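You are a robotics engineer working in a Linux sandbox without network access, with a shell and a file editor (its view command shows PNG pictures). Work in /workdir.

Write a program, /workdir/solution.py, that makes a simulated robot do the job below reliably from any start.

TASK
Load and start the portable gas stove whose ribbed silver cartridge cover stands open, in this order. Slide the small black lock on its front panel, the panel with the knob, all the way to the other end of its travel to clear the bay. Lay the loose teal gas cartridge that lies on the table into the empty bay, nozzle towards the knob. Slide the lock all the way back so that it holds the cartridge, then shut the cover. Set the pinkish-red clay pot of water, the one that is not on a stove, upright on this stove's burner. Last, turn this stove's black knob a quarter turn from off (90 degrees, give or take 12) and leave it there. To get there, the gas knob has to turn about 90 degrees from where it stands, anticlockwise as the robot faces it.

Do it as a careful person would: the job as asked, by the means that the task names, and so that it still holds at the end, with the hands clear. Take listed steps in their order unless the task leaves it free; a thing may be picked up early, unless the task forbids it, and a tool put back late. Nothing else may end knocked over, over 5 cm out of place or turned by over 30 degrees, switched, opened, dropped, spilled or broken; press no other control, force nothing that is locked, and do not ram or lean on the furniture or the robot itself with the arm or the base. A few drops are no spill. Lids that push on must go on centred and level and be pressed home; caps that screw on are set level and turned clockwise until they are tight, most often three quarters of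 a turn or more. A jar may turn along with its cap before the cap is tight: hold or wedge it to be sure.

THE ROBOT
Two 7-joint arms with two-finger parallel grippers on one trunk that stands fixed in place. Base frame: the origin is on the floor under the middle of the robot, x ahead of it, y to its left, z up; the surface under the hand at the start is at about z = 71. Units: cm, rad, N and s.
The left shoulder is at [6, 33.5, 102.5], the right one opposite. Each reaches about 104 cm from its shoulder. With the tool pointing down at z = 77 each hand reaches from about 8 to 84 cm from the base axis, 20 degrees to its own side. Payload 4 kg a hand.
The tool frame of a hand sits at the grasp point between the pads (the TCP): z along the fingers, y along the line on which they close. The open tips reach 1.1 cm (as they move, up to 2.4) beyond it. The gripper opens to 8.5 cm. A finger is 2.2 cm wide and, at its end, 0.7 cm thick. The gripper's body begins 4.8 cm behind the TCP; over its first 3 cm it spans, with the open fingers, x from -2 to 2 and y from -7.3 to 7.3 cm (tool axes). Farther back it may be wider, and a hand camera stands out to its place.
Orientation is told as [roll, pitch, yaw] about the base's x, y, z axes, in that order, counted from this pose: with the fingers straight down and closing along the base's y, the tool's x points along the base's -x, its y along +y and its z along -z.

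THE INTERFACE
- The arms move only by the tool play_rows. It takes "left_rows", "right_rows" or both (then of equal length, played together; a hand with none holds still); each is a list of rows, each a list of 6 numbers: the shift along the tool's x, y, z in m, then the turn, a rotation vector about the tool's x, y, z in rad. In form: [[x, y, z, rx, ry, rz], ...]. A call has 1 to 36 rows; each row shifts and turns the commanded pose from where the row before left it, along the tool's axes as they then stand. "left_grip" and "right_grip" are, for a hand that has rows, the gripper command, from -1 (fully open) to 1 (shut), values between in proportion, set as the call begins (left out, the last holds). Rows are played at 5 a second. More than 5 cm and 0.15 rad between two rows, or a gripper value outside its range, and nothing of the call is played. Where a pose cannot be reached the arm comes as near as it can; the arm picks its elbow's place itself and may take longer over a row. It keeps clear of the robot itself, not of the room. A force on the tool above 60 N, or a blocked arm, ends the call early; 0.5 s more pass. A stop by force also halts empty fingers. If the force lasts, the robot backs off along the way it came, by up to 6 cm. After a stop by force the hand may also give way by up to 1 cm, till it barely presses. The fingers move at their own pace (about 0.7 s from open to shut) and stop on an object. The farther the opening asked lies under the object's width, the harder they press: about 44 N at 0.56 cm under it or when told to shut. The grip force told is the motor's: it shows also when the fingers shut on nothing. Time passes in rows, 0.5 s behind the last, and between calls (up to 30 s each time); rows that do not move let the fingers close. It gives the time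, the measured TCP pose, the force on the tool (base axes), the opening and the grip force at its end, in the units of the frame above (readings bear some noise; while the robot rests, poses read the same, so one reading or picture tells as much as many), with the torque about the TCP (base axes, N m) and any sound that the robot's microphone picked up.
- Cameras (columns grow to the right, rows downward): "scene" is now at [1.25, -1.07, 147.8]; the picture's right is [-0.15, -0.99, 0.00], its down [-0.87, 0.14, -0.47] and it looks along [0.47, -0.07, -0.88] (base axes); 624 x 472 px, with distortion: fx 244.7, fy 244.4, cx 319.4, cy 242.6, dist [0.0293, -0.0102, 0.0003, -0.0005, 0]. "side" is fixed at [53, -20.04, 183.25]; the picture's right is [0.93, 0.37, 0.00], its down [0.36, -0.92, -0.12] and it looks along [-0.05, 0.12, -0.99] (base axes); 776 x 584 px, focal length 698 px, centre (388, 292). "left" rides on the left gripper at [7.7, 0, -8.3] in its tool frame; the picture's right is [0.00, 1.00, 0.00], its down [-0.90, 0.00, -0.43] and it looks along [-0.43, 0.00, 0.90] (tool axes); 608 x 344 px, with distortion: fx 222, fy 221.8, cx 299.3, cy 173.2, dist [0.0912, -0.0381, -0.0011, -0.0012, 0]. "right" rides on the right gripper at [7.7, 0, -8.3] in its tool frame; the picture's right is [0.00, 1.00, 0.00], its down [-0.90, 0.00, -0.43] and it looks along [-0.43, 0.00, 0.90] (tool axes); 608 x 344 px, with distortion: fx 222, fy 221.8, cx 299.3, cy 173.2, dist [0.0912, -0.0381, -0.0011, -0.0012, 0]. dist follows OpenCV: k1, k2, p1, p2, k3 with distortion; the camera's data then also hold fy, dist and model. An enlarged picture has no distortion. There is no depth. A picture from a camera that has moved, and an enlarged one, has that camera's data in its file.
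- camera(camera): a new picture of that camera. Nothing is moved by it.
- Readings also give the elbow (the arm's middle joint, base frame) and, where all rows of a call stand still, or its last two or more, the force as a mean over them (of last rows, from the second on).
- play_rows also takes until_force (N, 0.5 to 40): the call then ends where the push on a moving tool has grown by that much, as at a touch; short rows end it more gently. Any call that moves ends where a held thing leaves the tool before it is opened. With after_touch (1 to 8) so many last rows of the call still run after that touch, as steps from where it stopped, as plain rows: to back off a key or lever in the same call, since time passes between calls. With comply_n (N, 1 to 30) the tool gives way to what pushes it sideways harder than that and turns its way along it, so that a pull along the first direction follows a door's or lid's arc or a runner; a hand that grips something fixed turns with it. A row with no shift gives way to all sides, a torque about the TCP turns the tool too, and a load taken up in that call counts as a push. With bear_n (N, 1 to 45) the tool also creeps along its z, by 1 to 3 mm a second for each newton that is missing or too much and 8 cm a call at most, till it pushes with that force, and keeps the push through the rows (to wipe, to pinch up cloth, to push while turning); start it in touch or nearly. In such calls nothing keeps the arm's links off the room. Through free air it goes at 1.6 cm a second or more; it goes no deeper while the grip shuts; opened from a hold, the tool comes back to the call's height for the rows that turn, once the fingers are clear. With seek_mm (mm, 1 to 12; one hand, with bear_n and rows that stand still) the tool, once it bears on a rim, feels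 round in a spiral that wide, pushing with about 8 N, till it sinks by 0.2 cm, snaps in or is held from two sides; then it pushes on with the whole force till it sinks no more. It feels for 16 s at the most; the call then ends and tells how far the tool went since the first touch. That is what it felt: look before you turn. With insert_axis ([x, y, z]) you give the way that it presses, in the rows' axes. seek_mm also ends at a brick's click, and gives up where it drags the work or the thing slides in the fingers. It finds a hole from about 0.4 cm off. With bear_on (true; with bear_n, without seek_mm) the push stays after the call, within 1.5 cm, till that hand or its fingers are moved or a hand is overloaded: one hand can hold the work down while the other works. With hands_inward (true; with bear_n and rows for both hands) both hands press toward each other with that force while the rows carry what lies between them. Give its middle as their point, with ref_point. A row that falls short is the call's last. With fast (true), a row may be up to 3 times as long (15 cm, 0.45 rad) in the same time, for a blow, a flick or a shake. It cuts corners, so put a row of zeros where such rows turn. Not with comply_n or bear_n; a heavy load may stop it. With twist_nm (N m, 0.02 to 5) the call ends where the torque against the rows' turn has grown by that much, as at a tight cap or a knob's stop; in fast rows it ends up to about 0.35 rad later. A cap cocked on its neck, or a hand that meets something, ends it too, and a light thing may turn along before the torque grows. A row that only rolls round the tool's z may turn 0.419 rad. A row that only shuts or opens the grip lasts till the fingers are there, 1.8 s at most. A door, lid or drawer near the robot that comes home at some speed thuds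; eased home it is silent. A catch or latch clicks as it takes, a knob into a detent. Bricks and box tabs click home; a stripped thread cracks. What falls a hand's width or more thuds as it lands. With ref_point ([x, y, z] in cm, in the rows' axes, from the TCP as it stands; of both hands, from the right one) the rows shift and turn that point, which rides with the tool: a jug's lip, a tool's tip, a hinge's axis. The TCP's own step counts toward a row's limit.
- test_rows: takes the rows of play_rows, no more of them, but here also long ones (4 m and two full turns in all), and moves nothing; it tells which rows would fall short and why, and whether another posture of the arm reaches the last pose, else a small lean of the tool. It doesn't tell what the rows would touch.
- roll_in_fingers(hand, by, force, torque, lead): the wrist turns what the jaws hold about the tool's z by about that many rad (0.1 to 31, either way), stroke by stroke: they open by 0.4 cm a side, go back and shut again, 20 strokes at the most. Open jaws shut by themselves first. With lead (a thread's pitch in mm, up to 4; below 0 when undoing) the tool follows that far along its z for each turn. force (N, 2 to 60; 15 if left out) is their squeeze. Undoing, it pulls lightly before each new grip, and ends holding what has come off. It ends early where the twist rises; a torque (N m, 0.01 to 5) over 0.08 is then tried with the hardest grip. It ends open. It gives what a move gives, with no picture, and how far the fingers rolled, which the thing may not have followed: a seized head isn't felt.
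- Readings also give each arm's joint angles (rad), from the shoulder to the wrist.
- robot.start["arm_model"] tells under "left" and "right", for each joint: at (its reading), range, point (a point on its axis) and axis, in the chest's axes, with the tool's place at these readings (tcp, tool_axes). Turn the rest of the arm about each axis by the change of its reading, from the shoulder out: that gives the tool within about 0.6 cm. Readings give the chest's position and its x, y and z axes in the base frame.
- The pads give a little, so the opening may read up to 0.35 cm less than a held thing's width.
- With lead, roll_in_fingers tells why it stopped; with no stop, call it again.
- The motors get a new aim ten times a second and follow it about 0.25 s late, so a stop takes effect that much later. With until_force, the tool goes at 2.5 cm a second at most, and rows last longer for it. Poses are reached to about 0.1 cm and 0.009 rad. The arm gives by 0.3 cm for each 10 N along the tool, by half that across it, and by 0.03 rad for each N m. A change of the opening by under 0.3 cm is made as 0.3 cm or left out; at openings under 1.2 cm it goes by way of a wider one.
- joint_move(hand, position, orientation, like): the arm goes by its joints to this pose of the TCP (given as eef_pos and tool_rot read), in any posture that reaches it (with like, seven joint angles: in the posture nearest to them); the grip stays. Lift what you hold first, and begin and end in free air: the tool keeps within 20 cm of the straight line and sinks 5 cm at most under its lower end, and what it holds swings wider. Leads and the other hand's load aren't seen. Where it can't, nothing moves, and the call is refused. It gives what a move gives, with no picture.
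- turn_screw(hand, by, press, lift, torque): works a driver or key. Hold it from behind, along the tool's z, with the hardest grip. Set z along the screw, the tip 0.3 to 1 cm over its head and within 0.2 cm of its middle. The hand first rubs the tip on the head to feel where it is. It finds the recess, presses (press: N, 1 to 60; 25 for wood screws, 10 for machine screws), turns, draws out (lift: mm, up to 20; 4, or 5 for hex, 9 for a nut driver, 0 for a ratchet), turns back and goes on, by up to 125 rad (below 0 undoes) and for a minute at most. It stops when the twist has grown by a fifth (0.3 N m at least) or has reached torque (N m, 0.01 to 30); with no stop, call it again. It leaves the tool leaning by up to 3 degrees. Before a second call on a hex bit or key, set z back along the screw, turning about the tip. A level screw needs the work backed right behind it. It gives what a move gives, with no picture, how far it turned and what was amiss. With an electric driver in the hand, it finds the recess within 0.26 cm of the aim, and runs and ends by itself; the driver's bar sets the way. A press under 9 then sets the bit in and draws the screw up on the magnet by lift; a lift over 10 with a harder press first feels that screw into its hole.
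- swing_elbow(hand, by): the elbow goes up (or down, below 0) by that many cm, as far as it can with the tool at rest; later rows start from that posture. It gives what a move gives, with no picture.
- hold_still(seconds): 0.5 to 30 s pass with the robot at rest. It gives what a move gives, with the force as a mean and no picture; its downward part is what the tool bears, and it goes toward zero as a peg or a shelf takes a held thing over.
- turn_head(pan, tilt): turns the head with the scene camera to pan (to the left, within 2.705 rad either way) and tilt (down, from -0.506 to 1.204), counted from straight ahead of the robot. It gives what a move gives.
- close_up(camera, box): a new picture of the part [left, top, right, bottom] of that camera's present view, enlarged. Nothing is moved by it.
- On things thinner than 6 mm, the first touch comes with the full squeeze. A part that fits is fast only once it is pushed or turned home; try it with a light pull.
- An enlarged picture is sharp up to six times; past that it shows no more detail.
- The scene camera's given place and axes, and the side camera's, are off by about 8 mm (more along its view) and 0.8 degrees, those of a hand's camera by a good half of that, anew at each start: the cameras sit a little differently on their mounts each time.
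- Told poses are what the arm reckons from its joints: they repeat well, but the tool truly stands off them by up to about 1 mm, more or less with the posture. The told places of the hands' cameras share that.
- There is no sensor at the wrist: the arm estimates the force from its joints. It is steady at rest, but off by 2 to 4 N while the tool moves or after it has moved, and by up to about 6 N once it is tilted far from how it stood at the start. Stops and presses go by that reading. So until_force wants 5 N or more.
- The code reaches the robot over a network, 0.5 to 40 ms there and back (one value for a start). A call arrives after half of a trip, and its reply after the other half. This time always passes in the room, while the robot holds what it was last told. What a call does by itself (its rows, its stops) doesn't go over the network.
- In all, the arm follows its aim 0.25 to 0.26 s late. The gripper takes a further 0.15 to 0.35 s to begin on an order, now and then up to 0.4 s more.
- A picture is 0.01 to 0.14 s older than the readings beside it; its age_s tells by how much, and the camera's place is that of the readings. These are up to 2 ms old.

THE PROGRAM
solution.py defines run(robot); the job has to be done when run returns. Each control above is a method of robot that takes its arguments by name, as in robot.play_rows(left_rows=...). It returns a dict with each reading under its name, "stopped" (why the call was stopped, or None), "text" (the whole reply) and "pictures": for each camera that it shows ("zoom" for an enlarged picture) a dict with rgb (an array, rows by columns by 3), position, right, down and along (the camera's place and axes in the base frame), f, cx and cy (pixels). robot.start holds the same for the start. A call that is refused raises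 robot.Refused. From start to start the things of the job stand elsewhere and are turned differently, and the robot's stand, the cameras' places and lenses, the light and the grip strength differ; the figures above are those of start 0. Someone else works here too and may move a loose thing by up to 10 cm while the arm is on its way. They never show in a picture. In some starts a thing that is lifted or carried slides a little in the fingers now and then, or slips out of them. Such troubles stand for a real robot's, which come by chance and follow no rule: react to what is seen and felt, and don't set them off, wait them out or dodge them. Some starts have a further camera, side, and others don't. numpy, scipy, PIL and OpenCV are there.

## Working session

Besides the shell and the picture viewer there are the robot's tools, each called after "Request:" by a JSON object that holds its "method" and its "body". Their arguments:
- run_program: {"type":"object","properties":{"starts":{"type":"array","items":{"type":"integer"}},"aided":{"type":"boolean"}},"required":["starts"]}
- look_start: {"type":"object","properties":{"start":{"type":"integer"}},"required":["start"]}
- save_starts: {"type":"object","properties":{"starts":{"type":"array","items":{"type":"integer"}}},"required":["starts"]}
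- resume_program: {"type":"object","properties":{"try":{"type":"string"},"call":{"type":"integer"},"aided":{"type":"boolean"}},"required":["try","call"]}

Start 0 reads:
clock: 0.0
left_eef_pos: [43.42, 15.17, 106.48]
left_tool_rot: [0.0, 0.0, 0.0]
left_contact_force: [0.0, 0.0, 0.0]
left_moment: [0.0, 0.0, 0.0]
left_gripper_width: 8.52
left_grip_force: 0.2
left_joint angles: [-0.023, 0.316, -0.644, 1.485, 0.192, 1.403, 2.513]
left_elbow: [18.69, 33.9, 142.59]
right_eef_pos: [43.69, -14.29, 106.92]
right_tool_rot: [0.0, 0.0, 0.0]
right_contact_force: [0.0, 0.0, 0.0]
right_moment: [0.0, 0.0, 0.0]
right_gripper_width: 8.52
right_grip_force: 0.0
right_joint angles: [-0.04, 0.346, -0.712, 1.452, 0.225, 1.428, 2.466]
right_elbow: [19.81, -34.31, 142.21]
chest position: [0.0, -0.0, 102.46]
chest axes: [[1.0, -0.0002, 0.0], [0.0002, 1.0, 0.0], [0.0, 0.0, 1.0]]
head pan, tilt: [-0.155, 1.08]
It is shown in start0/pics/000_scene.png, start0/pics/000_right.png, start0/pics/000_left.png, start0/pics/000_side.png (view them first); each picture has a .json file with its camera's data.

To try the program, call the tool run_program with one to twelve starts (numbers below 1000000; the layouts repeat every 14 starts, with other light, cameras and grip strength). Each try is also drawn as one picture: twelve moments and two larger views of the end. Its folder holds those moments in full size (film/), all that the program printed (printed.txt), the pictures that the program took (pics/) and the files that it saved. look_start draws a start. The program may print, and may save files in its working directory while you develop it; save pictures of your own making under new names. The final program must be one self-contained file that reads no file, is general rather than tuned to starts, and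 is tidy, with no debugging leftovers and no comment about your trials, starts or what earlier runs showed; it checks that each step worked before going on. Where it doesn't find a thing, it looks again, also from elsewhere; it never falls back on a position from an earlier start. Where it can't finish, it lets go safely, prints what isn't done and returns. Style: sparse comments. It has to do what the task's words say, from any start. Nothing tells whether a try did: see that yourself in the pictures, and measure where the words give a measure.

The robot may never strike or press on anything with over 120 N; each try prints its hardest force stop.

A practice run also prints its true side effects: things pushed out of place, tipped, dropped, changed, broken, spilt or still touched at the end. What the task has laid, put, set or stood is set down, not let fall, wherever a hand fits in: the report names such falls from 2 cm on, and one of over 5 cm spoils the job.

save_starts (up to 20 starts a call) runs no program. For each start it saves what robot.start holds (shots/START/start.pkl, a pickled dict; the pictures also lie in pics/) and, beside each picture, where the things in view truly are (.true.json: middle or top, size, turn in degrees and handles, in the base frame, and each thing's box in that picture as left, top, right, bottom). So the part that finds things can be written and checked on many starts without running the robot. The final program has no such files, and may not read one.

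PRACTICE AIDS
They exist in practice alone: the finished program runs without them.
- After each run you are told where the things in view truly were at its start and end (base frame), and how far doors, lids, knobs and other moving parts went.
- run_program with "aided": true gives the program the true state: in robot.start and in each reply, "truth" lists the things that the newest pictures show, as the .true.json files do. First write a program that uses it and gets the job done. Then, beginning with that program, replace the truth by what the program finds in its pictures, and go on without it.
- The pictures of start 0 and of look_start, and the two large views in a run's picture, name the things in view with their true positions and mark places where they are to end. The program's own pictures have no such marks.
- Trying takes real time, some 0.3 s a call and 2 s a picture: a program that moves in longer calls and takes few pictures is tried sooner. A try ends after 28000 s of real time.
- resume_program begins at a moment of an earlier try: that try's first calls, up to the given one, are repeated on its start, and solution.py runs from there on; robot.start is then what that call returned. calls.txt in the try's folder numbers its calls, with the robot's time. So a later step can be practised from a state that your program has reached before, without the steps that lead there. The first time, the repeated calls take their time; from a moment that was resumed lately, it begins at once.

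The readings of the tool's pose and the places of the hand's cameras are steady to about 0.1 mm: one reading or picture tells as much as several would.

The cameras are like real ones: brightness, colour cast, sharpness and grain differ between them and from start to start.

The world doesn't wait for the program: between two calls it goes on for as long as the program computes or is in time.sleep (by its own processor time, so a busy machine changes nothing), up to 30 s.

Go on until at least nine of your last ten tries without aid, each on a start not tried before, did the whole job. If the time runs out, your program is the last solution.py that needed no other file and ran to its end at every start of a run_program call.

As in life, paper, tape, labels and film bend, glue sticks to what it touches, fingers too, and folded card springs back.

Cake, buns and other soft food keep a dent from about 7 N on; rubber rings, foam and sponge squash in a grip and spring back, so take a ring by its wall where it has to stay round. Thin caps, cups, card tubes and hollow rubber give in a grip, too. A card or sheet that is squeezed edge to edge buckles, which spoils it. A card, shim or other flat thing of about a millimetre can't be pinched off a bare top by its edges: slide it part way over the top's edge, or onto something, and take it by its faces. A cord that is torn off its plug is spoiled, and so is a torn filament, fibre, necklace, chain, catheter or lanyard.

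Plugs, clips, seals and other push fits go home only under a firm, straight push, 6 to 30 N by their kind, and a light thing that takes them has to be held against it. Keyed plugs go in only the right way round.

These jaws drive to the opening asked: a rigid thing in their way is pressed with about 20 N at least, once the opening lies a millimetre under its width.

```bash
cd /workdir; ls -laR . | head -60; cat start0/pics/*.json; nproc; free -g; python3 -c "import cv2, numpy, scipy; print(cv2.__version__, numpy.__version__, scipy.__version__)"; pip list 2>/dev/null
```

```text
.:
total 16
drwxr-xr-x  4 agent agent 4096 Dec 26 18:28 .
drwxr-xr-x 22 root  root  4096 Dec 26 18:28 ..
drwxr-xr-x  2 agent agent 4096 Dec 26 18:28 pics
drwxr-xr-x  3 agent agent 4096 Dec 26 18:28 start0

./pics:
total 8
drwxr-xr-x 2 agent agent 4096 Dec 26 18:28 .
drwxr-xr-x 4 agent agent 4096 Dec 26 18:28 ..

./start0:
total 12
drwxr-xr-x 3 agent agent 4096 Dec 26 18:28 .
drwxr-xr-x 4 agent agent 4096 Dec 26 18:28 ..
drwxr-xr-x 2 agent agent 4096 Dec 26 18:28 pics

./start0/pics:
total 1708
drwxr-xr-x 2 agent agent   4096 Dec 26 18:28 .
drwxr-xr-x 3 agent agent   4096 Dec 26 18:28 ..
-rw-r--r-- 1 agent agent    274 Jan  1  1970 000_left.json
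-rw-r--r-- 1 agent agent 315497 Jan  1  1970 000_left.png
-rw-r--r-- 1 agent agent    273 Jan  1  1970 000_right.json
-rw-r--r-- 1 agent agent 259971 Jan  1  1970 000_right.png
-rw-r--r-- 1 agent agent    272 Jan  1  1970 000_scene.json
-rw-r--r-- 1 agent agent 407049 Jan  1  1970 000_scene.png
-rw-r--r-- 1 agent agent    194 Jan  1  1970 000_side.json
-rw-r--r-- 1 agent agent 731584 Jan  1  1970 000_side.png
{"position": [35.77, 15.23, 114.83], "right": [-0.0005, 1.0, 0.0014], "down": [0.9027, -0.0002, 0.4302], "along": [0.4302, 0.0015, -0.9027], "f": 222.0, "cx": 299.3, "cy": 173.2, "fy": 221.8, "dist": [0.0912, -0.0381, -0.0011, -0.0012, 0], "model": "radial", "age_s": 0.027}{"position": [35.96, -14.25, 115.25], "right": [-0.001, 1.0, 0.0008], "down": [0.9029, 0.0005, 0.4297], "along": [0.4297, 0.0012, -0.9029], "f": 222.0, "cx": 299.3, "cy": 173.2, "fy": 221.8, "dist": [0.0912, -0.0381, -0.0011, -0.0012, 0], "model": "radial", "age_s": 0.025}{"position": [1.25, -1.07, 147.8], "right": [-0.1542, -0.988, 0.0], "down": [-0.8714, 0.136, -0.4714], "along": [0.4657, -0.0727, -0.8819], "f": 244.7, "cx": 319.4, "cy": 242.6, "fy": 244.4, "dist": [0.0293, -0.0102, 0.0003, -0.0005, 0], "model": "radial", "age_s": 0.028}{"position": [53.0, -20.04, 183.25], "right": [0.9308, 0.3655, 0.0], "down": [0.3626, -0.9236, -0.1246], "along": [-0.0456, 0.116, -0.9922], "f": 697.7, "cx": 388.0, "cy": 292.0, "age_s": 0.092}2
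               total        used        free      shared  buff/cache   available
Mem:               3           0           3           0           0           3
Swap:              0           0           0
4.12.0 2.3.5 1.16.1
```

View /workdir/start0/pics/000_scene.png

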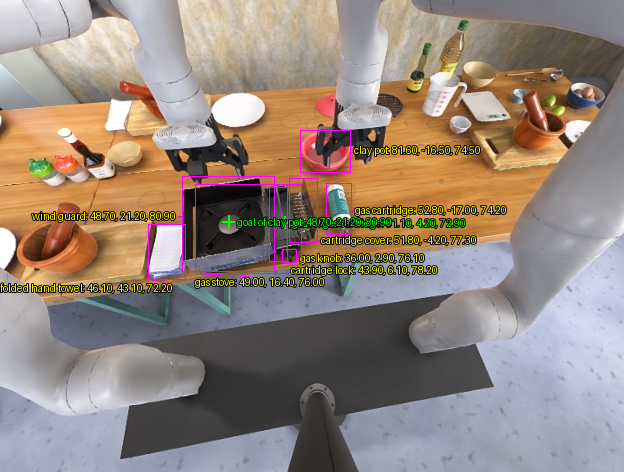

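View /workdir/start0/pics/000_side.png

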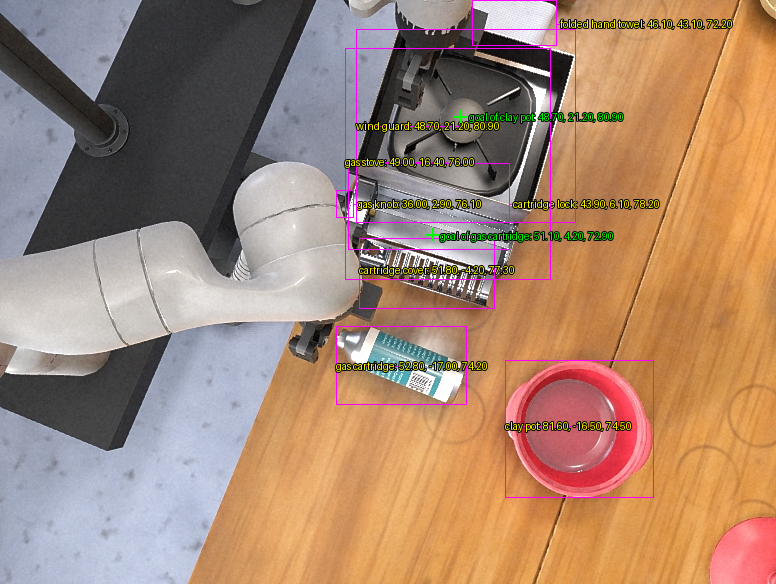

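View /workdir/start0/pics/000_left.png

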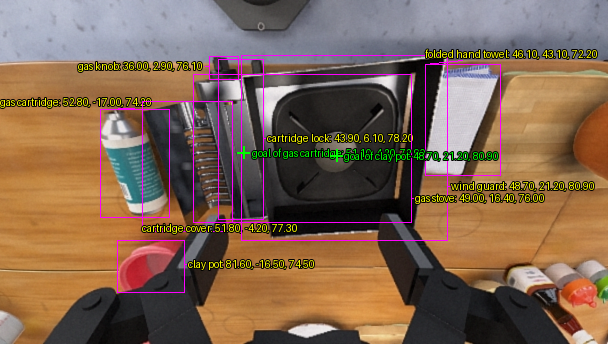

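View /workdir/start0/pics/000_right.png

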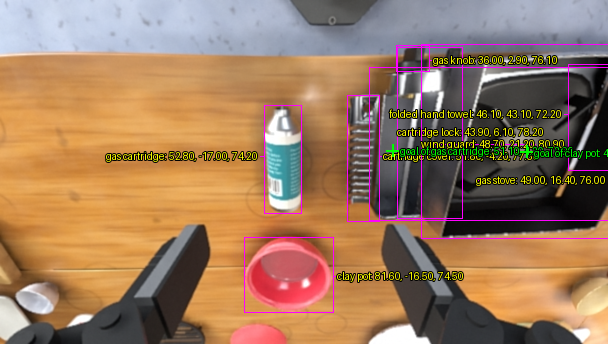

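Request:
{"method": "save_starts", "body": {"starts": [0,1,2,3,4,5,6,7,8,9,10,11,12,13]}}

```text
shots/0: start.pkl, pics/000_scene.true.json, pics/000_right.true.json, pics/000_left.true.json, pics/000_side.true.json
shots/1: start.pkl, pics/000_scene.true.json, pics/000_right.true.json, pics/000_left.true.json, pics/000_side.true.json
shots/2: start.pkl, pics/000_scene.true.json, pics/000_right.true.json, pics/000_left.true.json, pics/000_side.true.json
shots/3: start.pkl, pics/000_scene.true.json, pics/000_right.true.json, pics/000_left.true.json, pics/000_side.true.json
shots/4: start.pkl, pics/000_scene.true.json, pics/000_right.true.json, pics/000_left.true.json, pics/000_side.true.json
shots/5: start.pkl, pics/000_scene.true.json, pics/000_right.true.json, pics/000_left.true.json, pics/000_side.true.json
shots/6: start.pkl, pics/000_scene.true.json, pics/000_right.true.json, pics/000_left.true.json, pics/000_side.true.json
shots/7: start.pkl, pics/000_scene.true.json, pics/000_right.true.json, pics/000_left.true.json, pics/000_side.true.json
shots/8: start.pkl, pics/000_scene.true.json, pics/000_right.true.json, pics/000_left.true.json, pics/000_side.true.json
shots/9: start.pkl, pics/000_scene.true.json, pics/000_right.true.json, pics/000_left.true.json, pics/000_side.true.json
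shots/10: start.pkl, pics/000_scene.true.json, pics/000_right.true.json, pics/000_left.true.json, pics/000_side.true.json
shots/11: start.pkl, pics/000_scene.true.json, pics/000_right.true.json, pics/000_left.true.json, pics/000_side.true.json
shots/12: start.pkl, pics/000_scene.true.json, pics/000_right.true.json, pics/000_left.true.json, pics/000_side.true.json
shots/13: start.pkl, pics/000_scene.true.json, pics/000_right.true.json, pics/000_left.true.json, pics/000_side.true.json
```

```bash
cd /workdir; ls shots/0 shots/0/pics; cat shots/0/pics/000_scene.true.json; python3 -c "
import pickle
d=pickle.load(open('shots/0/start.pkl','rb'))
for k,v in d.items():
    if k=='pictures':
        for c,p in v.items(): print(c,{a:(b if a!='rgb' else b.shape) for a,b in p.items()})
    else: print(k,v)
"
```

```text
shots/0:
pics
start.pkl

shots/0/pics:
000_left.json
000_left.png
000_left.true.json
000_right.json
000_right.png
000_right.true.json
000_scene.json
000_scene.png
000_scene.true.json
000_side.json
000_side.png
000_side.true.json
{"time_s": 0.0, "things": [{"name": "cartridge lock", "centre": [43.9, 6.1, 78.2], "handles": [[35.4, 8.4, 76.5]], "moves": "slides", "axis": [0.08, -1.0, 0.0], "now": 4.2, "shut_open": [0.0, 4.2], "box": [269, 187, 287, 261]}, {"name": "gas cartridge", "centre": [52.8, -17.0, 74.2], "size": [6.4, 6.4, 20.3], "yaw": -90.0, "tilt": 90, "foot_top_z": [71.0, 77.4], "box": [326, 183, 351, 234]}, {"name": "first stove cartridge bay", "top": [51.1, 4.2, 72.9], "size": [7.2, 21.2], "yaw": -86.0}, {"name": "cartridge cover", "centre": [51.8, -4.2, 77.3], "handles": [[51.7, -4.5, 75.3]], "moves": "turns", "axis": [1.0, 0.08, 0.0], "pivot": [50.4, -0.1, 75.2], "now": 100.0, "shut_open": [0.0, 100.0], "box": [289, 178, 317, 242]}, {"name": "clay pot",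 "centre": [81.6, -16.5, 74.5], "size": [22.3, 19.2, 7.1], "yaw": -175.0, "tilt": 0, "foot_top_z": [71.0, 78.1], "box": [300, 130, 350, 172]}, {"name": "first stove burner", "top": [48.7, 21.2, 80.9], "size": [14.0, 14.0], "yaw": -86.0}, {"name": "gas knob", "centre": [36.0, 2.9, 76.1], "handles": [[35.1, 2.9, 76.1]], "moves": "turns", "axis": [-1.0, -0.08, 0.0], "pivot": [37.1, 3.0, 76.1], "now": 0.0, "shut_open": [0.0, 100.0], "box": [282, 249, 296, 262]}, {"name": "wind guard", "centre": [48.7, 21.2, 80.9], "size": [25.0, 26.6, 6.9], "yaw": -86.0, "tilt": 0, "foot_top_z": [77.5, 84.4], "box": [182, 176, 274, 271]}, {"name": "gas stove", "centre": [49.0, 16.4, 76.0], "size": [33.2, 25.7, 9.9], "yaw": -86.0, "tilt": 0, "foot_top_z": [71.0, 80.9], "box": [195, 184, 301, 273]}, {"name": "folded hand towel", "centre": [46.1, 43.1, 72.2], "corners": [[55.1, 38.2, 72.2], [55.9, 47.9, 72.1], [36.7, 48.3, 71.3], [36.8, 38.3, 71.3]], "top_z": 74.5, "own_corners": [[36.7, 48.3, 71.3], [36.6, 47.5, 71.9], [35.7, 46.6, 72.4], [37.3, 48.3, 73.0]], "lies_open": 0.27, "box": [148, 224, 185, 279]}]}stopped None
text clock: 0.0
left_eef_pos: [43.42, 15.17, 106.48]
left_tool_rot: [0.0, 0.0, 0.0]
left_contact_force: [0.0, 0.0, 0.0]
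left_moment: [0.0, 0.0, 0.0]
left_gripper_width: 8.52
left_grip_force: 0.2
left_joint angles: [-0.023, 0.316, -0.644, 1.485, 0.192, 1.403, 2.513]
left_elbow: [18.69, 33.9, 142.59]
right_eef_pos: [43.69, -14.29, 106.92]
right_tool_rot: [0.0, 0.0, 0.0]
right_contact_force: [0.0, 0.0, 0.0]
right_moment: [0.0, 0.0, 0.0]
right_gripper_width: 8.52
right_grip_force: 0.0
right_joint angles: [-0.04, 0.346, -0.712, 1.452, 0.225, 1.428, 2.466]
right_elbow: [19.81, -34.31, 142.21]
chest position: [0.0, -0.0, 102.46]
chest axes: [[1.0, -0.0002, 0.0], [0.0002, 1.0, 0.0], [0.0, 0.0, 1.0]]
head pan, tilt: [-0.155, 1.08]
clock 0.0
left_eef_pos [43.42, 15.17, 106.48]
left_tool_rot [0.0, 0.0, 0.0]
left_contact_force [0.0, 0.0, 0.0]
left_moment [0.0, 0.0, 0.0]
left_gripper_width 8.52
left_grip_force 0.2
left_joint angles [-0.023, 0.316, -0.644, 1.485, 0.192, 1.403, 2.513]
left_elbow [18.69, 33.9, 142.59]
right_eef_pos [43.69, -14.29, 106.92]
right_tool_rot [0.0, 0.0, 0.0]
right_contact_force [0.0, 0.0, 0.0]
right_moment [0.0, 0.0, 0.0]
right_gripper_width 8.52
right_grip_force 0.0
right_joint angles [-0.04, 0.346, -0.712, 1.452, 0.225, 1.428, 2.466]
right_elbow [19.81, -34.31, 142.21]
chest position [0.0, -0.0, 102.46]
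chest axes [[1.0, -0.0002, 0.0], [0.0002, 1.0, 0.0], [0.0, 0.0, 1.0]]
head pan, tilt [-0.155, 1.08]
scene {'position': array([  1.25,  -1.07, 147.8 ]), 'right': array([-0.1542, -0.988 ,  0.    ]), 'down': array([-0.8714,  0.136 , -0.4714]), 'along': array([ 0.4657, -0.0727, -0.8819]), 'f': 244.7, 'cx': 319.4, 'cy': 242.6, 'fy': 244.4, 'dist': array([ 0.0293, -0.0102,  0.0003, -0.0005,  0.    ]), 'model': 'radial', 'age_s': 0.028, 'rgb': (472, 624, 3)}
right {'position': array([ 35.96, -14.25, 115.25]), 'right': array([-1.e-03,  1.e+00,  8.e-04]), 'down': array([9.029e-01, 5.000e-04, 4.297e-01]), 'along': array([ 0.4297,  0.0012, -0.9029]), 'f': 222.0, 'cx': 299.3, 'cy': 173.2, 'fy': 221.8, 'dist': array([ 0.0912, -0.0381, -0.0011, -0.0012,  0.    ]), 'model': 'radial', 'age_s': 0.025, 'rgb': (344, 608, 3)}
left {'position': array([ 35.77,  15.23, 114.83]), 'right': array([-5.0e-04,  1.0e+00,  1.4e-03]), 'down': array([ 9.027e-01, -2.000e-04,  4.302e-01]), 'along': array([ 0.4302,  0.0015, -0.9027]), 'f': 222.0, 'cx': 299.3, 'cy': 173.2, 'fy': 221.8, 'dist': array([ 0.0912, -0.0381, -0.0011, -0.0012,  0.    ]), 'model': 'radial', 'age_s': 0.027, 'rgb': (344, 608, 3)}
side {'position': array([ 53.  , -20.04, 183.25]), 'right': array([0.9308, 0.3655, 0.    ]), 'down': array([ 0.3626, -0.9236, -0.1246]), 'along': array([-0.0456,  0.116 , -0.9922]), 'f': 697.7, 'cx': 388.0, 'cy': 292.0, 'age_s': 0.092, 'rgb': (584, 776, 3)}
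arm_model {'left': {'at': [-0.02234, 0.3166, -0.64333, 1.48562, 0.19111, 1.4029, 2.51293], 'range': [[-3.05433, 3.05433], [-2.19911, 2.19911], [-3.05433, 3.05433], [0.03491, 2.53073], [-3.05433, 3.05433], [-2.04204, 2.04204], [-3.05433, 3.05433]], 'point': [[6.0, 33.0, -12.84], [5.99, 33.54, 0.0], [12.52, 34.32, 19.99], [18.72, 33.95, 40.1], [34.99, 21.34, 36.73], [43.42, 15.18, 34.96], [43.41, 15.18, 18.22]], 'axis': [[0.0, 0.0, -1.0], [-0.0223, 0.9998, 0.0], [0.3113, 0.0069, 0.9503], [0.552, 0.8126, -0.1868], [0.7972, -0.58, -0.1674], [0.5884, 0.8086, 0.0005], [0.0001, 0.0006, -1.0]], 'slides': [False, False, False, False, False, False, False], 'tcp': [43.41, 15.19, 4.01], 'tool_axes': [[-1.0, 0.0005, -0.0001], [0.0005, 1.0, 0.0006], [0.0001, 0.0006, -1.0]]}, 'right': {'at': [-0.04032, 0.3454, -0.71297, 1.45176, 0.22532, 1.4282, 2.46615], 'range': [[-3.05433, 3.05433], [-2.19911, 2.19911], [-3.05433, 3.05433], [0.03491, 2.53073], [-3.05433, 3.05433], [-2.04204, 2.04204], [-3.05433, 3.05433]], 'point': [[6.0, -33.0, -12.84], [5.98, -33.54, 0.0], [13.07, -34.46, 19.8], [19.81, -34.25, 39.73], [35.54, -20.85, 36.9], [43.71, -14.29, 35.39], [43.69, -14.28, 18.64]], 'axis': [[0.0, 0.0, 1.0], [0.0403, 0.9992, 0.0], [-0.3383, 0.0136, -0.9409], [-0.5845, 0.7806, 0.2214], [-0.7725, -0.6188, 0.1426], [-0.6252, 0.7805, 0.0002], [0.0006, 0.0002, 1.0]], 'slides': [False, False, False, False, False, False, False], 'tcp': [43.68, -14.28, 4.44], 'tool_axes': [[-1.0, 0.0002, 0.0006], [0.0002, 1.0, -0.0002], [-0.0006, -0.0002, -1.0]]}}
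```

```bash
cd /workdir; python3 -c "
import pickle, json, glob
for s in range(14):
    d=pickle.load(open(f'shots/{s}/start.pkl','rb'))
    print('=====',s, list(d['pictures']), d['left_eef_pos'], d['right_eef_pos'], d['chest position'], d['head pan, tilt'], d['pictures']['scene']['position'], d['pictures']['scene']['f'], d['pictures']['scene']['rgb'].shape, d['pictures']['left']['f'], d['pictures']['left']['rgb'].shape)
    T={}
    for f in glob.glob(f'shots/{s}/pics/*.true.json'):
        for t in json.load(open(f))['things']:
            T[t['name']]=t
    for n,t in sorted(T.items()):
        t={k:v for k,v in t.items() if k not in('box','name','corners','own_corners')}
        print('  ',n,t)
"
python3 -c "
from PIL import Image
ims=[Image.open(f'/workdir/shots/{s}/pics/000_scene.png') for s in range(14)]
print([i.size for i in ims])
for k in range(0,14,6):
    W=Image.new('RGB',(640*3,480*2))
    for j,i in enumerate(ims[k:k+6]): W.paste(i,((j%3)*640,(j//3)*480))
    W.save(f'/tmp/m{k}.png')
"
```

```text
===== 0 ['scene', 'right', 'left', 'side'] [43.42, 15.17, 106.48] [43.69, -14.29, 106.92] [0.0, -0.0, 102.46] [-0.155, 1.08] [  1.25  -1.07 147.8 ] 244.7 (472, 624, 3) 222.0 (344, 608, 3)
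   cartridge cover {'centre': [51.8, -4.2, 77.3], 'handles': [[51.7, -4.5, 75.3]], 'moves': 'turns', 'axis': [1.0, 0.08, 0.0], 'pivot': [50.4, -0.1, 75.2], 'now': 100.0, 'shut_open': [0.0, 100.0]}
   cartridge lock {'centre': [43.9, 6.1, 78.2], 'handles': [[35.4, 8.4, 76.5]], 'moves': 'slides', 'axis': [0.08, -1.0, 0.0], 'now': 4.2, 'shut_open': [0.0, 4.2]}
   clay pot {'centre': [81.6, -16.5, 74.5], 'size': [22.3, 19.2, 7.1], 'yaw': -175.0, 'tilt': 0, 'foot_top_z': [71.0, 78.1]}
   first stove burner {'top': [48.7, 21.2, 80.9], 'size': [14.0, 14.0], 'yaw': -86.0}
   first stove cartridge bay {'top': [51.1, 4.2, 72.9], 'size': [7.2, 21.2], 'yaw': -86.0}
   folded hand towel {'centre': [46.1, 43.1, 72.2], 'top_z': 74.5, 'lies_open': 0.27}
   gas cartridge {'centre': [52.8, -17.0, 74.2], 'size': [6.4, 6.4, 20.3], 'yaw': -90.0, 'tilt': 90, 'foot_top_z': [71.0, 77.4]}
   gas knob {'centre': [36.0, 2.9, 76.1], 'handles': [[35.1, 2.9, 76.1]], 'moves': 'turns', 'axis': [-1.0, -0.08, 0.0], 'pivot': [37.1, 3.0, 76.1], 'now': 0.0, 'shut_open': [0.0, 100.0]}
   gas stove {'centre': [49.0, 16.4, 76.0], 'size': [33.2, 25.7, 9.9], 'yaw': -86.0, 'tilt': 0, 'foot_top_z': [71.0, 80.9]}
   wind guard {'centre': [48.7, 21.2, 80.9], 'size': [25.0, 26.6, 6.9], 'yaw': -86.0, 'tilt': 0, 'foot_top_z': [77.5, 84.4]}
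===== 1 ['scene', 'right', 'left', 'side'] [53.03, 33.42, 100.48] [52.33, -14.35, 100.37] [-0.0, 0.0, 102.47] [-0.028, 0.991] [  2.    -0.21 148.45] 327.1 (472, 624, 3) 222.0 (344, 608, 3)
   cartridge cover {'centre': [46.8, 0.8, 77.3], 'handles': [[46.7, 0.5, 75.3]], 'moves': 'turns', 'axis': [1.0, 0.08, 0.0], 'pivot': [45.4, 4.9, 75.2], 'now': 100.0, 'shut_open': [0.0, 100.0]}
   cartridge lock {'centre': [38.9, 11.1, 78.2], 'handles': [[30.4, 13.4, 76.5]], 'moves': 'slides', 'axis': [0.08, -1.0, 0.0], 'now': 4.2, 'shut_open': [0.0, 4.2]}
   clay pot {'centre': [84.1, -15.3, 74.5], 'size': [22.3, 19.2, 7.1], 'yaw': 48.0, 'tilt': 0, 'foot_top_z': [71.0, 78.1]}
   first stove burner {'top': [43.7, 26.2, 80.9], 'size': [14.0, 14.0], 'yaw': -86.0}
   first stove cartridge bay {'top': [46.1, 9.2, 72.9], 'size': [7.2, 21.2], 'yaw': -86.0}
   folded hand towel {'centre': [41.1, 48.1, 72.2], 'top_z': 74.5, 'lies_open': 0.27}
   gas cartridge {'centre': [47.8, -12.0, 74.2], 'size': [6.4, 6.4, 20.3], 'yaw': -90.0, 'tilt': 90, 'foot_top_z': [71.0, 77.4]}
   gas knob {'centre': [31.0, 7.9, 76.1], 'handles': [[30.1, 7.9, 76.1]], 'moves': 'turns', 'axis': [-1.0, -0.08, 0.0], 'pivot': [32.1, 8.0, 76.1], 'now': 0.0, 'shut_open': [0.0, 100.0]}
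   gas stove {'centre': [44.0, 21.4, 76.0], 'size': [33.2, 25.7, 9.9], 'yaw': -86.0, 'tilt': 0, 'foot_top_z': [71.0, 80.9]}
   wind guard {'centre': [43.7, 26.2, 80.9], 'size': [25.0, 26.6, 6.9], 'yaw': -86.0, 'tilt': 0, 'foot_top_z': [77.5, 84.4]}
===== 2 ['scene', 'right', 'left', 'side'] [50.95, 18.96, 101.03] [48.52, -24.43, 104.84] [0.01, -0.02, 102.48] [0.112, 0.946] [  2.26   0.88 148.79] 267.7 (472, 624, 3) 222.0 (344, 608, 3)
   cartridge cover {'centre': [46.8, -4.2, 77.3], 'handles': [[46.7, -4.5, 75.3]], 'moves': 'turns', 'axis': [1.0, 0.08, 0.0], 'pivot': [45.4, -0.1, 75.2], 'now': 100.0, 'shut_open': [0.0, 100.0]}
   cartridge lock {'centre': [38.9, 6.1, 78.2], 'handles': [[30.4, 8.4, 76.5]], 'moves': 'slides', 'axis': [0.08, -1.0, 0.0], 'now': 4.2, 'shut_open': [0.0, 4.2]}
   clay pot {'centre': [82.1, -16.6, 74.5], 'size': [22.3, 19.2, 7.1], 'yaw': -143.0, 'tilt': 0, 'foot_top_z': [71.0, 78.1]}
   first stove burner {'top': [43.7, 21.2, 80.9], 'size': [14.0, 14.0], 'yaw': -86.0}
   first stove cartridge bay {'top': [46.1, 4.2, 72.9], 'size': [7.2, 21.2], 'yaw': -86.0}
   folded hand towel {'centre': [41.1, 43.1, 72.2], 'top_z': 74.5, 'lies_open': 0.27}
   gas cartridge {'centre': [47.8, -17.0, 74.2], 'size': [6.4, 6.4, 20.3], 'yaw': -90.0, 'tilt': 90, 'foot_top_z': [71.0, 77.4]}
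   gas knob {'centre': [31.0, 2.9, 76.1], 'handles': [[30.1, 2.9, 76.1]], 'moves': 'turns', 'axis': [-1.0, -0.08, 0.0], 'pivot': [32.1, 3.0, 76.1], 'now': 0.0, 'shut_open': [0.0, 100.0]}
   gas stove {'centre': [44.0, 16.4, 76.0], 'size': [33.2, 25.7, 9.9], 'yaw': -86.0, 'tilt': 0, 'foot_top_z': [71.0, 80.9]}
   wind guard {'centre': [43.7, 21.2, 80.9], 'size': [25.0, 26.6, 6.9], 'yaw': -86.0, 'tilt': 0, 'foot_top_z': [77.5, 84.4]}
===== 3 ['scene', 'right', 'left', 'side'] [55.85, 28.43, 98.47] [44.32, -12.2, 106.18] [0.0, 0.01, 102.5] [0.188, 1.007] [  1.74   1.4  148.32] 328.1 (472, 624, 3) 222.0 (344, 608, 3)
   cartridge cover {'centre': [46.8, 0.8, 77.3], 'handles': [[46.7, 0.5, 75.3]], 'moves': 'turns', 'axis': [1.0, 0.08, 0.0], 'pivot': [45.4, 4.9, 75.2], 'now': 100.0, 'shut_open': [0.0, 100.0]}
   cartridge lock {'centre': [38.9, 11.1, 78.2], 'handles': [[30.4, 13.4, 76.5]], 'moves': 'slides', 'axis': [0.08, -1.0, 0.0], 'now': 4.2, 'shut_open': [0.0, 4.2]}
   clay pot {'centre': [80.1, -14.2, 74.5], 'size': [22.3, 19.2, 7.1], 'yaw': -83.0, 'tilt': 0, 'foot_top_z': [71.0, 78.1]}
   first stove burner {'top': [43.7, 26.2, 80.9], 'size': [14.0, 14.0], 'yaw': -86.0}
   first stove cartridge bay {'top': [46.1, 9.2, 72.9], 'size': [7.2, 21.2], 'yaw': -86.0}
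   folded hand towel {'centre': [41.1, 48.1, 72.2], 'top_z': 74.5, 'lies_open': 0.27}
   gas cartridge {'centre': [47.8, -12.0, 74.2], 'size': [6.4, 6.4, 20.3], 'yaw': -90.0, 'tilt': 90, 'foot_top_z': [71.0, 77.4]}
   gas knob {'centre': [31.0, 7.9, 76.1], 'handles': [[30.1, 7.9, 76.1]], 'moves': 'turns', 'axis': [-1.0, -0.08, 0.0], 'pivot': [32.1, 8.0, 76.1], 'now': 0.0, 'shut_open': [0.0, 100.0]}
   gas stove {'centre': [44.0, 21.4, 76.0], 'size': [33.2, 25.7, 9.9], 'yaw': -86.0, 'tilt': 0, 'foot_top_z': [71.0, 80.9]}
   wind guard {'centre': [43.7, 26.2, 80.9], 'size': [25.0, 26.6, 6.9], 'yaw': -86.0, 'tilt': 0, 'foot_top_z': [77.5, 84.4]}
===== 4 ['scene', 'right', 'left', 'side'] [41.98, 18.79, 107.45] [43.74, -14.11, 108.31] [0.02, 0.01, 102.47] [0.012, 0.848] [2.9100e+00 1.1000e-01 1.4959e+02] 271.8 (472, 624, 3) 222.0 (344, 608, 3)
   cartridge cover {'centre': [51.8, -4.2, 77.3], 'handles': [[51.7, -4.5, 75.3]], 'moves': 'turns', 'axis': [1.0, 0.08, 0.0], 'pivot': [50.4, -0.1, 75.2], 'now': 100.0, 'shut_open': [0.0, 100.0]}
   cartridge lock {'centre': [43.9, 6.1, 78.2], 'handles': [[35.4, 8.4, 76.5]], 'moves': 'slides', 'axis': [0.08, -1.0, 0.0], 'now': 4.2, 'shut_open': [0.0, 4.2]}
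   clay pot {'centre': [90.9, -0.3, 74.5], 'size': [22.3, 19.2, 7.1], 'yaw': -78.0, 'tilt': 0, 'foot_top_z': [71.0, 78.1]}
   first stove burner {'top': [48.7, 21.2, 80.9], 'size': [14.0, 14.0], 'yaw': -86.0}
   first stove cartridge bay {'top': [51.1, 4.2, 72.9], 'size': [7.2, 21.2], 'yaw': -86.0}
   folded hand towel {'centre': [46.1, 43.1, 72.2], 'top_z': 74.5, 'lies_open': 0.27}
   gas cartridge {'centre': [52.8, -17.0, 74.2], 'size': [6.4, 6.4, 20.3], 'yaw': -90.0, 'tilt': 90, 'foot_top_z': [71.0, 77.4]}
   gas knob {'centre': [36.0, 2.9, 76.1], 'handles': [[35.1, 2.9, 76.1]], 'moves': 'turns', 'axis': [-1.0, -0.08, 0.0], 'pivot': [37.1, 3.0, 76.1], 'now': 0.0, 'shut_open': [0.0, 100.0]}
   gas stove {'centre': [49.0, 16.4, 76.0], 'size': [33.2, 25.7, 9.9], 'yaw': -86.0, 'tilt': 0, 'foot_top_z': [71.0, 80.9]}
   wind guard {'centre': [48.7, 21.2, 80.9], 'size': [25.0, 26.6, 6.9], 'yaw': -86.0, 'tilt': 0, 'foot_top_z': [77.5, 84.4]}
===== 5 ['scene', 'right', 'left', 'side'] [43.64, 14.55, 105.91] [48.6, -24.27, 104.81] [0.01, 0.0, 102.49] [0.227, 1.124] [  0.83   1.48 147.5 ] 243.9 (472, 624, 3) 222.0 (344, 608, 3)
   cartridge cover {'centre': [51.8, -9.2, 77.3], 'handles': [[51.7, -9.5, 75.3]], 'moves': 'turns', 'axis': [1.0, 0.08, 0.0], 'pivot': [50.4, -5.1, 75.2], 'now': 100.0, 'shut_open': [0.0, 100.0]}
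   cartridge lock {'centre': [43.9, 1.1, 78.2], 'handles': [[35.4, 3.4, 76.5]], 'moves': 'slides', 'axis': [0.08, -1.0, 0.0], 'now': 4.2, 'shut_open': [0.0, 4.2]}
   clay pot {'centre': [89.8, -7.0, 74.5], 'size': [22.3, 19.2, 7.1], 'yaw': -174.0, 'tilt': 0, 'foot_top_z': [71.0, 78.1]}
   first stove burner {'top': [48.7, 16.2, 80.9], 'size': [14.0, 14.0], 'yaw': -86.0}
   first stove cartridge bay {'top': [51.1, -0.8, 72.9], 'size': [7.2, 21.2], 'yaw': -86.0}
   folded hand towel {'centre': [46.1, 38.1, 72.2], 'top_z': 74.5, 'lies_open': 0.27}
   gas cartridge {'centre': [52.8, -22.0, 74.2], 'size': [6.4, 6.4, 20.3], 'yaw': -90.0, 'tilt': 90, 'foot_top_z': [71.0, 77.4]}
   gas knob {'centre': [36.0, -2.1, 76.1], 'handles': [[35.1, -2.1, 76.1]], 'moves': 'turns', 'axis': [-1.0, -0.08, 0.0], 'pivot': [37.1, -2.0, 76.1], 'now': 0.0, 'shut_open': [0.0, 100.0]}
   gas stove {'centre': [49.0, 11.4, 76.0], 'size': [33.2, 25.7, 9.9], 'yaw': -86.0, 'tilt': 0, 'foot_top_z': [71.0, 80.9]}
   wind guard {'centre': [48.7, 16.2, 80.9], 'size': [25.0, 26.6, 6.9], 'yaw': -86.0, 'tilt': 0, 'foot_top_z': [77.5, 84.4]}
===== 6 ['scene', 'right', 'left', 'side'] [41.0, 20.77, 109.27] [44.06, -13.13, 106.18] [0.0, -0.01, 102.49] [0.002, 0.841] [2.9600e+00 1.0000e-02 1.4966e+02] 268.9 (472, 624, 3) 222.0 (344, 608, 3)
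   cartridge cover {'centre': [51.8, 0.8, 77.3], 'handles': [[51.7, 0.5, 75.3]], 'moves': 'turns', 'axis': [1.0, 0.08, 0.0], 'pivot': [50.4, 4.9, 75.2], 'now': 100.0, 'shut_open': [0.0, 100.0]}
   cartridge lock {'centre': [43.9, 11.1, 78.2], 'handles': [[35.4, 13.4, 76.5]], 'moves': 'slides', 'axis': [0.08, -1.0, 0.0], 'now': 4.2, 'shut_open': [0.0, 4.2]}
   clay pot {'centre': [88.4, -17.5, 74.5], 'size': [22.3, 19.2, 7.1], 'yaw': -151.0, 'tilt': 0, 'foot_top_z': [71.0, 78.1]}
   first stove burner {'top': [48.7, 26.2, 80.9], 'size': [14.0, 14.0], 'yaw': -86.0}
   first stove cartridge bay {'top': [51.1, 9.2, 72.9], 'size': [7.2, 21.2], 'yaw': -86.0}
   gas cartridge {'centre': [52.8, -12.0, 74.2], 'size': [6.4, 6.4, 20.3], 'yaw': -90.0, 'tilt': 90, 'foot_top_z': [71.0, 77.4]}
   gas knob {'centre': [36.0, 7.9, 76.1], 'handles': [[35.1, 7.9, 76.1]], 'moves': 'turns', 'axis': [-1.0, -0.08, 0.0], 'pivot': [37.1, 8.0, 76.1], 'now': 0.0, 'shut_open': [0.0, 100.0]}
   gas stove {'centre': [49.0, 21.4, 76.0], 'size': [33.2, 25.7, 9.9], 'yaw': -86.0, 'tilt': 0, 'foot_top_z': [71.0, 80.9]}
   wind guard {'centre': [48.7, 26.2, 80.9], 'size': [25.0, 26.6, 6.9], 'yaw': -86.0, 'tilt': 0, 'foot_top_z': [77.5, 84.4]}
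===== 7 ['scene', 'right', 'left', 'side'] [48.59, 24.31, 105.1] [49.36, -22.78, 101.37] [-0.01, 0.01, 102.49] [0.154, 1.038] [  1.57   1.11 148.09] 292.7 (472, 624, 3) 222.0 (344, 608, 3)
   cartridge cover {'centre': [51.8, -4.2, 77.3], 'handles': [[51.7, -4.5, 75.3]], 'moves': 'turns', 'axis': [1.0, 0.08, 0.0], 'pivot': [50.4, -0.1, 75.2], 'now': 100.0, 'shut_open': [0.0, 100.0]}
   cartridge lock {'centre': [43.9, 6.1, 78.2], 'handles': [[35.4, 8.4, 76.5]], 'moves': 'slides', 'axis': [0.08, -1.0, 0.0], 'now': 4.2, 'shut_open': [0.0, 4.2]}
   clay pot {'centre': [91.0, -22.9, 74.5], 'size': [22.3, 19.2, 7.1], 'yaw': -132.0, 'tilt': 0, 'foot_top_z': [71.0, 78.1]}
   first stove burner {'top': [48.7, 21.2, 80.9], 'size': [14.0, 14.0], 'yaw': -86.0}
   first stove cartridge bay {'top': [51.1, 4.2, 72.9], 'size': [7.2, 21.2], 'yaw': -86.0}
   folded hand towel {'centre': [46.1, 43.1, 72.2], 'top_z': 74.5, 'lies_open': 0.27}
   gas cartridge {'centre': [52.8, -17.0, 74.2], 'size': [6.4, 6.4, 20.3], 'yaw': -90.0, 'tilt': 90, 'foot_top_z': [71.0, 77.4]}
   gas knob {'centre': [36.0, 2.9, 76.1], 'handles': [[35.1, 2.9, 76.1]], 'moves': 'turns', 'axis': [-1.0, -0.08, 0.0], 'pivot': [37.1, 3.0, 76.1], 'now': 0.0, 'shut_open': [0.0, 100.0]}
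   gas stove {'centre': [49.0, 16.4, 76.0], 'size': [33.2, 25.7, 9.9], 'yaw': -86.0, 'tilt': 0, 'foot_top_z': [71.0, 80.9]}
   wind guard {'centre': [48.7, 21.2, 80.9], 'size': [25.0, 26.6, 6.9], 'yaw': -86.0, 'tilt': 0, 'foot_top_z': [77.5, 84.4]}
===== 8 ['scene', 'right', 'left', 'side'] [50.8, 19.32, 102.98] [48.93, -23.67, 104.0] [-0.01, -0.0, 102.49] [0.038, 0.906] [  2.56   0.31 149.12] 329.4 (472, 624, 3) 222.0 (344, 608, 3)
   cartridge cover {'centre': [46.8, -9.2, 77.3], 'handles': [[46.7, -9.5, 75.3]], 'moves': 'turns', 'axis': [1.0, 0.08, 0.0], 'pivot': [45.4, -5.1, 75.2], 'now': 100.0, 'shut_open': [0.0, 100.0]}
   cartridge lock {'centre': [38.9, 1.1, 78.2], 'handles': [[30.4, 3.4, 76.5]], 'moves': 'slides', 'axis': [0.08, -1.0, 0.0], 'now': 4.2, 'shut_open': [0.0, 4.2]}
   clay pot {'centre': [78.1, -24.0, 74.5], 'size': [22.3, 19.2, 7.1], 'yaw': 178.0, 'tilt': 0, 'foot_top_z': [71.0, 78.1]}
   first stove burner {'top': [43.7, 16.2, 80.9], 'size': [14.0, 14.0], 'yaw': -86.0}
   first stove cartridge bay {'top': [46.1, -0.8, 72.9], 'size': [7.2, 21.2], 'yaw': -86.0}
   folded hand towel {'centre': [41.1, 38.1, 72.2], 'top_z': 74.5, 'lies_open': 0.27}
   gas cartridge {'centre': [47.8, -22.0, 74.2], 'size': [6.4, 6.4, 20.3], 'yaw': -90.0, 'tilt': 90, 'foot_top_z': [71.0, 77.4]}
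   gas knob {'centre': [31.0, -2.1, 76.1], 'handles': [[30.1, -2.1, 76.1]], 'moves': 'turns', 'axis': [-1.0, -0.08, 0.0], 'pivot': [32.1, -2.0, 76.1], 'now': 0.0, 'shut_open': [0.0, 100.0]}
   gas stove {'centre': [44.0, 11.4, 76.0], 'size': [33.2, 25.7, 9.9], 'yaw': -86.0, 'tilt': 0, 'foot_top_z': [71.0, 80.9]}
   wind guard {'centre': [43.7, 16.2, 80.9], 'size': [25.0, 26.6, 6.9], 'yaw': -86.0, 'tilt': 0, 'foot_top_z': [77.5, 84.4]}
===== 9 ['scene', 'right', 'left', 'side'] [42.29, 18.08, 109.05] [51.33, -17.81, 103.31] [-0.02, -0.01, 102.47] [0.119, 0.949] [  2.23   0.93 148.77] 287.3 (472, 624, 3) 222.0 (344, 608, 3)
   cartridge cover {'centre': [51.8, -4.2, 77.3], 'handles': [[51.7, -4.5, 75.3]], 'moves': 'turns', 'axis': [1.0, 0.08, 0.0], 'pivot': [50.4, -0.1, 75.2], 'now': 100.0, 'shut_open': [0.0, 100.0]}
   cartridge lock {'centre': [43.9, 6.1, 78.2], 'handles': [[35.4, 8.4, 76.5]], 'moves': 'slides', 'axis': [0.08, -1.0, 0.0], 'now': 4.2, 'shut_open': [0.0, 4.2]}
   clay pot {'centre': [92.1, -8.9, 74.5], 'size': [22.3, 19.2, 7.1], 'yaw': -1.0, 'tilt': 0, 'foot_top_z': [71.0, 78.1]}
   first stove burner {'top': [48.7, 21.2, 80.9], 'size': [14.0, 14.0], 'yaw': -86.0}
   first stove cartridge bay {'top': [51.1, 4.2, 72.9], 'size': [7.2, 21.2], 'yaw': -86.0}
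   folded hand towel {'centre': [46.1, 43.1, 72.2], 'top_z': 74.5, 'lies_open': 0.27}
   gas cartridge {'centre': [52.8, -17.0, 74.2], 'size': [6.4, 6.4, 20.3], 'yaw': -90.0, 'tilt': 90, 'foot_top_z': [71.0, 77.4]}
   gas knob {'centre': [36.0, 2.9, 76.1], 'handles': [[35.1, 2.9, 76.1]], 'moves': 'turns', 'axis': [-1.0, -0.08, 0.0], 'pivot': [37.1, 3.0, 76.1], 'now': 0.0, 'shut_open': [0.0, 100.0]}
   gas stove {'centre': [49.0, 16.4, 76.0], 'size': [33.2, 25.7, 9.9], 'yaw': -86.0, 'tilt': 0, 'foot_top_z': [71.0, 80.9]}
   wind guard {'centre': [48.7, 21.2, 80.9], 'size': [25.0, 26.6, 6.9], 'yaw': -86.0, 'tilt': 0, 'foot_top_z': [77.5, 84.4]}
===== 10 ['scene', 'right', 'left', 'side'] [49.27, 22.83, 99.45] [49.36, -22.77, 98.73] [0.0, -0.01, 102.49] [0.093, 0.78] [  3.53   0.84 149.91] 306.0 (472, 624, 3) 222.0 (344, 608, 3)
   cartridge cover {'centre': [56.8, -4.2, 77.3], 'handles': [[56.7, -4.5, 75.3]], 'moves': 'turns', 'axis': [1.0, 0.08, 0.0], 'pivot': [55.4, -0.1, 75.2], 'now': 100.0, 'shut_open': [0.0, 100.0]}
   cartridge lock {'centre': [48.9, 6.1, 78.2], 'handles': [[40.4, 8.4, 76.5]], 'moves': 'slides', 'axis': [0.08, -1.0, 0.0], 'now': 4.2, 'shut_open': [0.0, 4.2]}
   clay pot {'centre': [89.2, -23.4, 74.5], 'size': [22.3, 19.2, 7.1], 'yaw': 44.0, 'tilt': 0, 'foot_top_z': [71.0, 78.1]}
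   first stove burner {'top': [53.7, 21.2, 80.9], 'size': [14.0, 14.0], 'yaw': -86.0}
   first stove cartridge bay {'top': [56.1, 4.2, 72.9], 'size': [7.2, 21.2], 'yaw': -86.0}
   folded hand towel {'centre': [51.1, 43.1, 72.2], 'top_z': 74.5, 'lies_open': 0.27}
   gas cartridge {'centre': [57.8, -17.0, 74.2], 'size': [6.4, 6.4, 20.3], 'yaw': -90.0, 'tilt': 90, 'foot_top_z': [71.0, 77.4]}
   gas knob {'centre': [41.0, 2.9, 76.1], 'handles': [[40.1, 2.9, 76.1]], 'moves': 'turns', 'axis': [-1.0, -0.08, 0.0], 'pivot': [42.1, 3.0, 76.1], 'now': 0.0, 'shut_open': [0.0, 100.0]}
   gas stove {'centre': [54.0, 16.4, 76.0], 'size': [33.2, 25.7, 9.9], 'yaw': -86.0, 'tilt': 0, 'foot_top_z': [71.0, 80.9]}
   wind guard {'centre': [53.7, 21.2, 80.9], 'size': [25.0, 26.6, 6.9], 'yaw': -86.0, 'tilt': 0, 'foot_top_z': [77.5, 84.4]}
===== 11 ['scene', 'right', 'left', 'side'] [41.94, 18.8, 107.82] [41.44, -19.9, 108.79] [-0.01, -0.01, 102.48] [0.075, 0.948] [  2.27   0.59 148.78] 295.7 (472, 624, 3) 222.0 (344, 608, 3)
   cartridge cover {'centre': [51.8, -4.2, 77.3], 'handles': [[51.7, -4.5, 75.3]], 'moves': 'turns', 'axis': [1.0, 0.08, 0.0], 'pivot': [50.4, -0.1, 75.2], 'now': 100.0, 'shut_open': [0.0, 100.0]}
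   cartridge lock {'centre': [43.9, 6.1, 78.2], 'handles': [[35.4, 8.4, 76.5]], 'moves': 'slides', 'axis': [0.08, -1.0, 0.0], 'now': 4.2, 'shut_open': [0.0, 4.2]}
   clay pot {'centre': [90.4, -13.7, 74.5], 'size': [22.3, 19.2, 7.1], 'yaw': -80.0, 'tilt': 0, 'foot_top_z': [71.0, 78.1]}
   first stove burner {'top': [48.7, 21.2, 80.9], 'size': [14.0, 14.0], 'yaw': -86.0}
   first stove cartridge bay {'top': [51.1, 4.2, 72.9], 'size': [7.2, 21.2], 'yaw': -86.0}
   folded hand towel {'centre': [46.1, 43.1, 72.2], 'top_z': 74.5, 'lies_open': 0.27}
   gas cartridge {'centre': [52.8, -17.0, 74.2], 'size': [6.4, 6.4, 20.3], 'yaw': -90.0, 'tilt': 90, 'foot_top_z': [71.0, 77.4]}
   gas knob {'centre': [36.0, 2.9, 76.1], 'handles': [[35.1, 2.9, 76.1]], 'moves': 'turns', 'axis': [-1.0, -0.08, 0.0], 'pivot': [37.1, 3.0, 76.1], 'now': 0.0, 'shut_open': [0.0, 100.0]}
   gas stove {'centre': [49.0, 16.4, 76.0], 'size': [33.2, 25.7, 9.9], 'yaw': -86.0, 'tilt': 0, 'foot_top_z': [71.0, 80.9]}
   wind guard {'centre': [48.7, 21.2, 80.9], 'size': [25.0, 26.6, 6.9], 'yaw': -86.0, 'tilt': 0, 'foot_top_z': [77.5, 84.4]}
===== 12 ['scene', 'right', 'left', 'side'] [48.37, 24.72, 101.7] [50.01, -21.21, 102.63] [-0.01, 0.01, 102.47] [0.148, 0.902] [  2.5    1.21 149.15] 309.9 (472, 624, 3) 222.0 (344, 608, 3)
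   cartridge cover {'centre': [51.8, -4.2, 77.3], 'handles': [[51.7, -4.5, 75.3]], 'moves': 'turns', 'axis': [1.0, 0.08, 0.0], 'pivot': [50.4, -0.1, 75.2], 'now': 100.0, 'shut_open': [0.0, 100.0]}
   cartridge lock {'centre': [43.9, 6.1, 78.2], 'handles': [[35.4, 8.4, 76.5]], 'moves': 'slides', 'axis': [0.08, -1.0, 0.0], 'now': 4.2, 'shut_open': [0.0, 4.2]}
   clay pot {'centre': [84.0, -25.3, 74.5], 'size': [22.3, 19.2, 7.1], 'yaw': -117.0, 'tilt': 0, 'foot_top_z': [71.0, 78.1]}
   first stove burner {'top': [48.7, 21.2, 80.9], 'size': [14.0, 14.0], 'yaw': -86.0}
   first stove cartridge bay {'top': [51.1, 4.2, 72.9], 'size': [7.2, 21.2], 'yaw': -86.0}
   folded hand towel {'centre': [46.1, 43.1, 72.2], 'top_z': 74.5, 'lies_open': 0.27}
   gas cartridge {'centre': [52.8, -17.0, 74.2], 'size': [6.4, 6.4, 20.3], 'yaw': -90.0, 'tilt': 90, 'foot_top_z': [71.0, 77.4]}
   gas knob {'centre': [36.0, 2.9, 76.1], 'handles': [[35.1, 2.9, 76.1]], 'moves': 'turns', 'axis': [-1.0, -0.08, 0.0], 'pivot': [37.1, 3.0, 76.1], 'now': 0.0, 'shut_open': [0.0, 100.0]}
   gas stove {'centre': [49.0, 16.4, 76.0], 'size': [33.2, 25.7, 9.9], 'yaw': -86.0, 'tilt': 0, 'foot_top_z': [71.0, 80.9]}
   wind guard {'centre': [48.7, 21.2, 80.9], 'size': [25.0, 26.6, 6.9], 'yaw': -86.0, 'tilt': 0, 'foot_top_z': [77.5, 84.4]}
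===== 13 ['scene', 'right', 'left', 'side'] [50.7, 19.58, 103.04] [43.15, -15.89, 108.57] [-0.0, 0.01, 102.47] [0.162, 1.087] [  1.19   1.12 147.74] 248.6 (472, 624, 3) 222.0 (344, 608, 3)
   cartridge cover {'centre': [56.8, -4.2, 77.3], 'handles': [[56.7, -4.5, 75.3]], 'moves': 'turns', 'axis': [1.0, 0.08, 0.0], 'pivot': [55.4, -0.1, 75.2], 'now': 100.0, 'shut_open': [0.0, 100.0]}
   cartridge lock {'centre': [48.9, 6.1, 78.2], 'handles': [[40.4, 8.4, 76.5]], 'moves': 'slides', 'axis': [0.08, -1.0, 0.0], 'now': 4.2, 'shut_open': [0.0, 4.2]}
   clay pot {'centre': [84.8, -17.1, 74.5], 'size': [22.3, 19.2, 7.1], 'yaw': 8.0, 'tilt': 0, 'foot_top_z': [71.0, 78.1]}
   first stove burner {'top': [53.7, 21.2, 80.9], 'size': [14.0, 14.0], 'yaw': -85.0}
   first stove cartridge bay {'top': [56.1, 4.2, 72.9], 'size': [7.2, 21.2], 'yaw': -85.0}
   folded hand towel {'centre': [51.1, 43.1, 72.2], 'top_z': 74.5, 'lies_open': 0.27}
   gas cartridge {'centre': [57.9, -17.0, 74.2], 'size': [6.4, 6.4, 20.3], 'yaw': -90.0, 'tilt': 90, 'foot_top_z': [71.0, 77.4]}
   gas knob {'centre': [41.0, 2.9, 76.1], 'handles': [[40.1, 2.9, 76.1]], 'moves': 'turns', 'axis': [-1.0, -0.08, 0.0], 'pivot': [42.1, 3.0, 76.1], 'now': 0.0, 'shut_open': [0.0, 100.0]}
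   gas stove {'centre': [54.0, 16.4, 76.0], 'size': [33.2, 25.7, 9.9], 'yaw': -85.0, 'tilt': 0, 'foot_top_z': [71.0, 80.9]}
   wind guard {'centre': [53.7, 21.2, 80.9], 'size': [25.0, 26.6, 6.9], 'yaw': -85.0, 'tilt': 0, 'foot_top_z': [77.5, 84.4]}
[(624, 472), (624, 472), (624, 472), (624, 472), (624, 472), (624, 472), (624, 472), (624, 472), (624, 472), (624, 472), (624, 472), (624, 472), (624, 472), (624, 472)]
```

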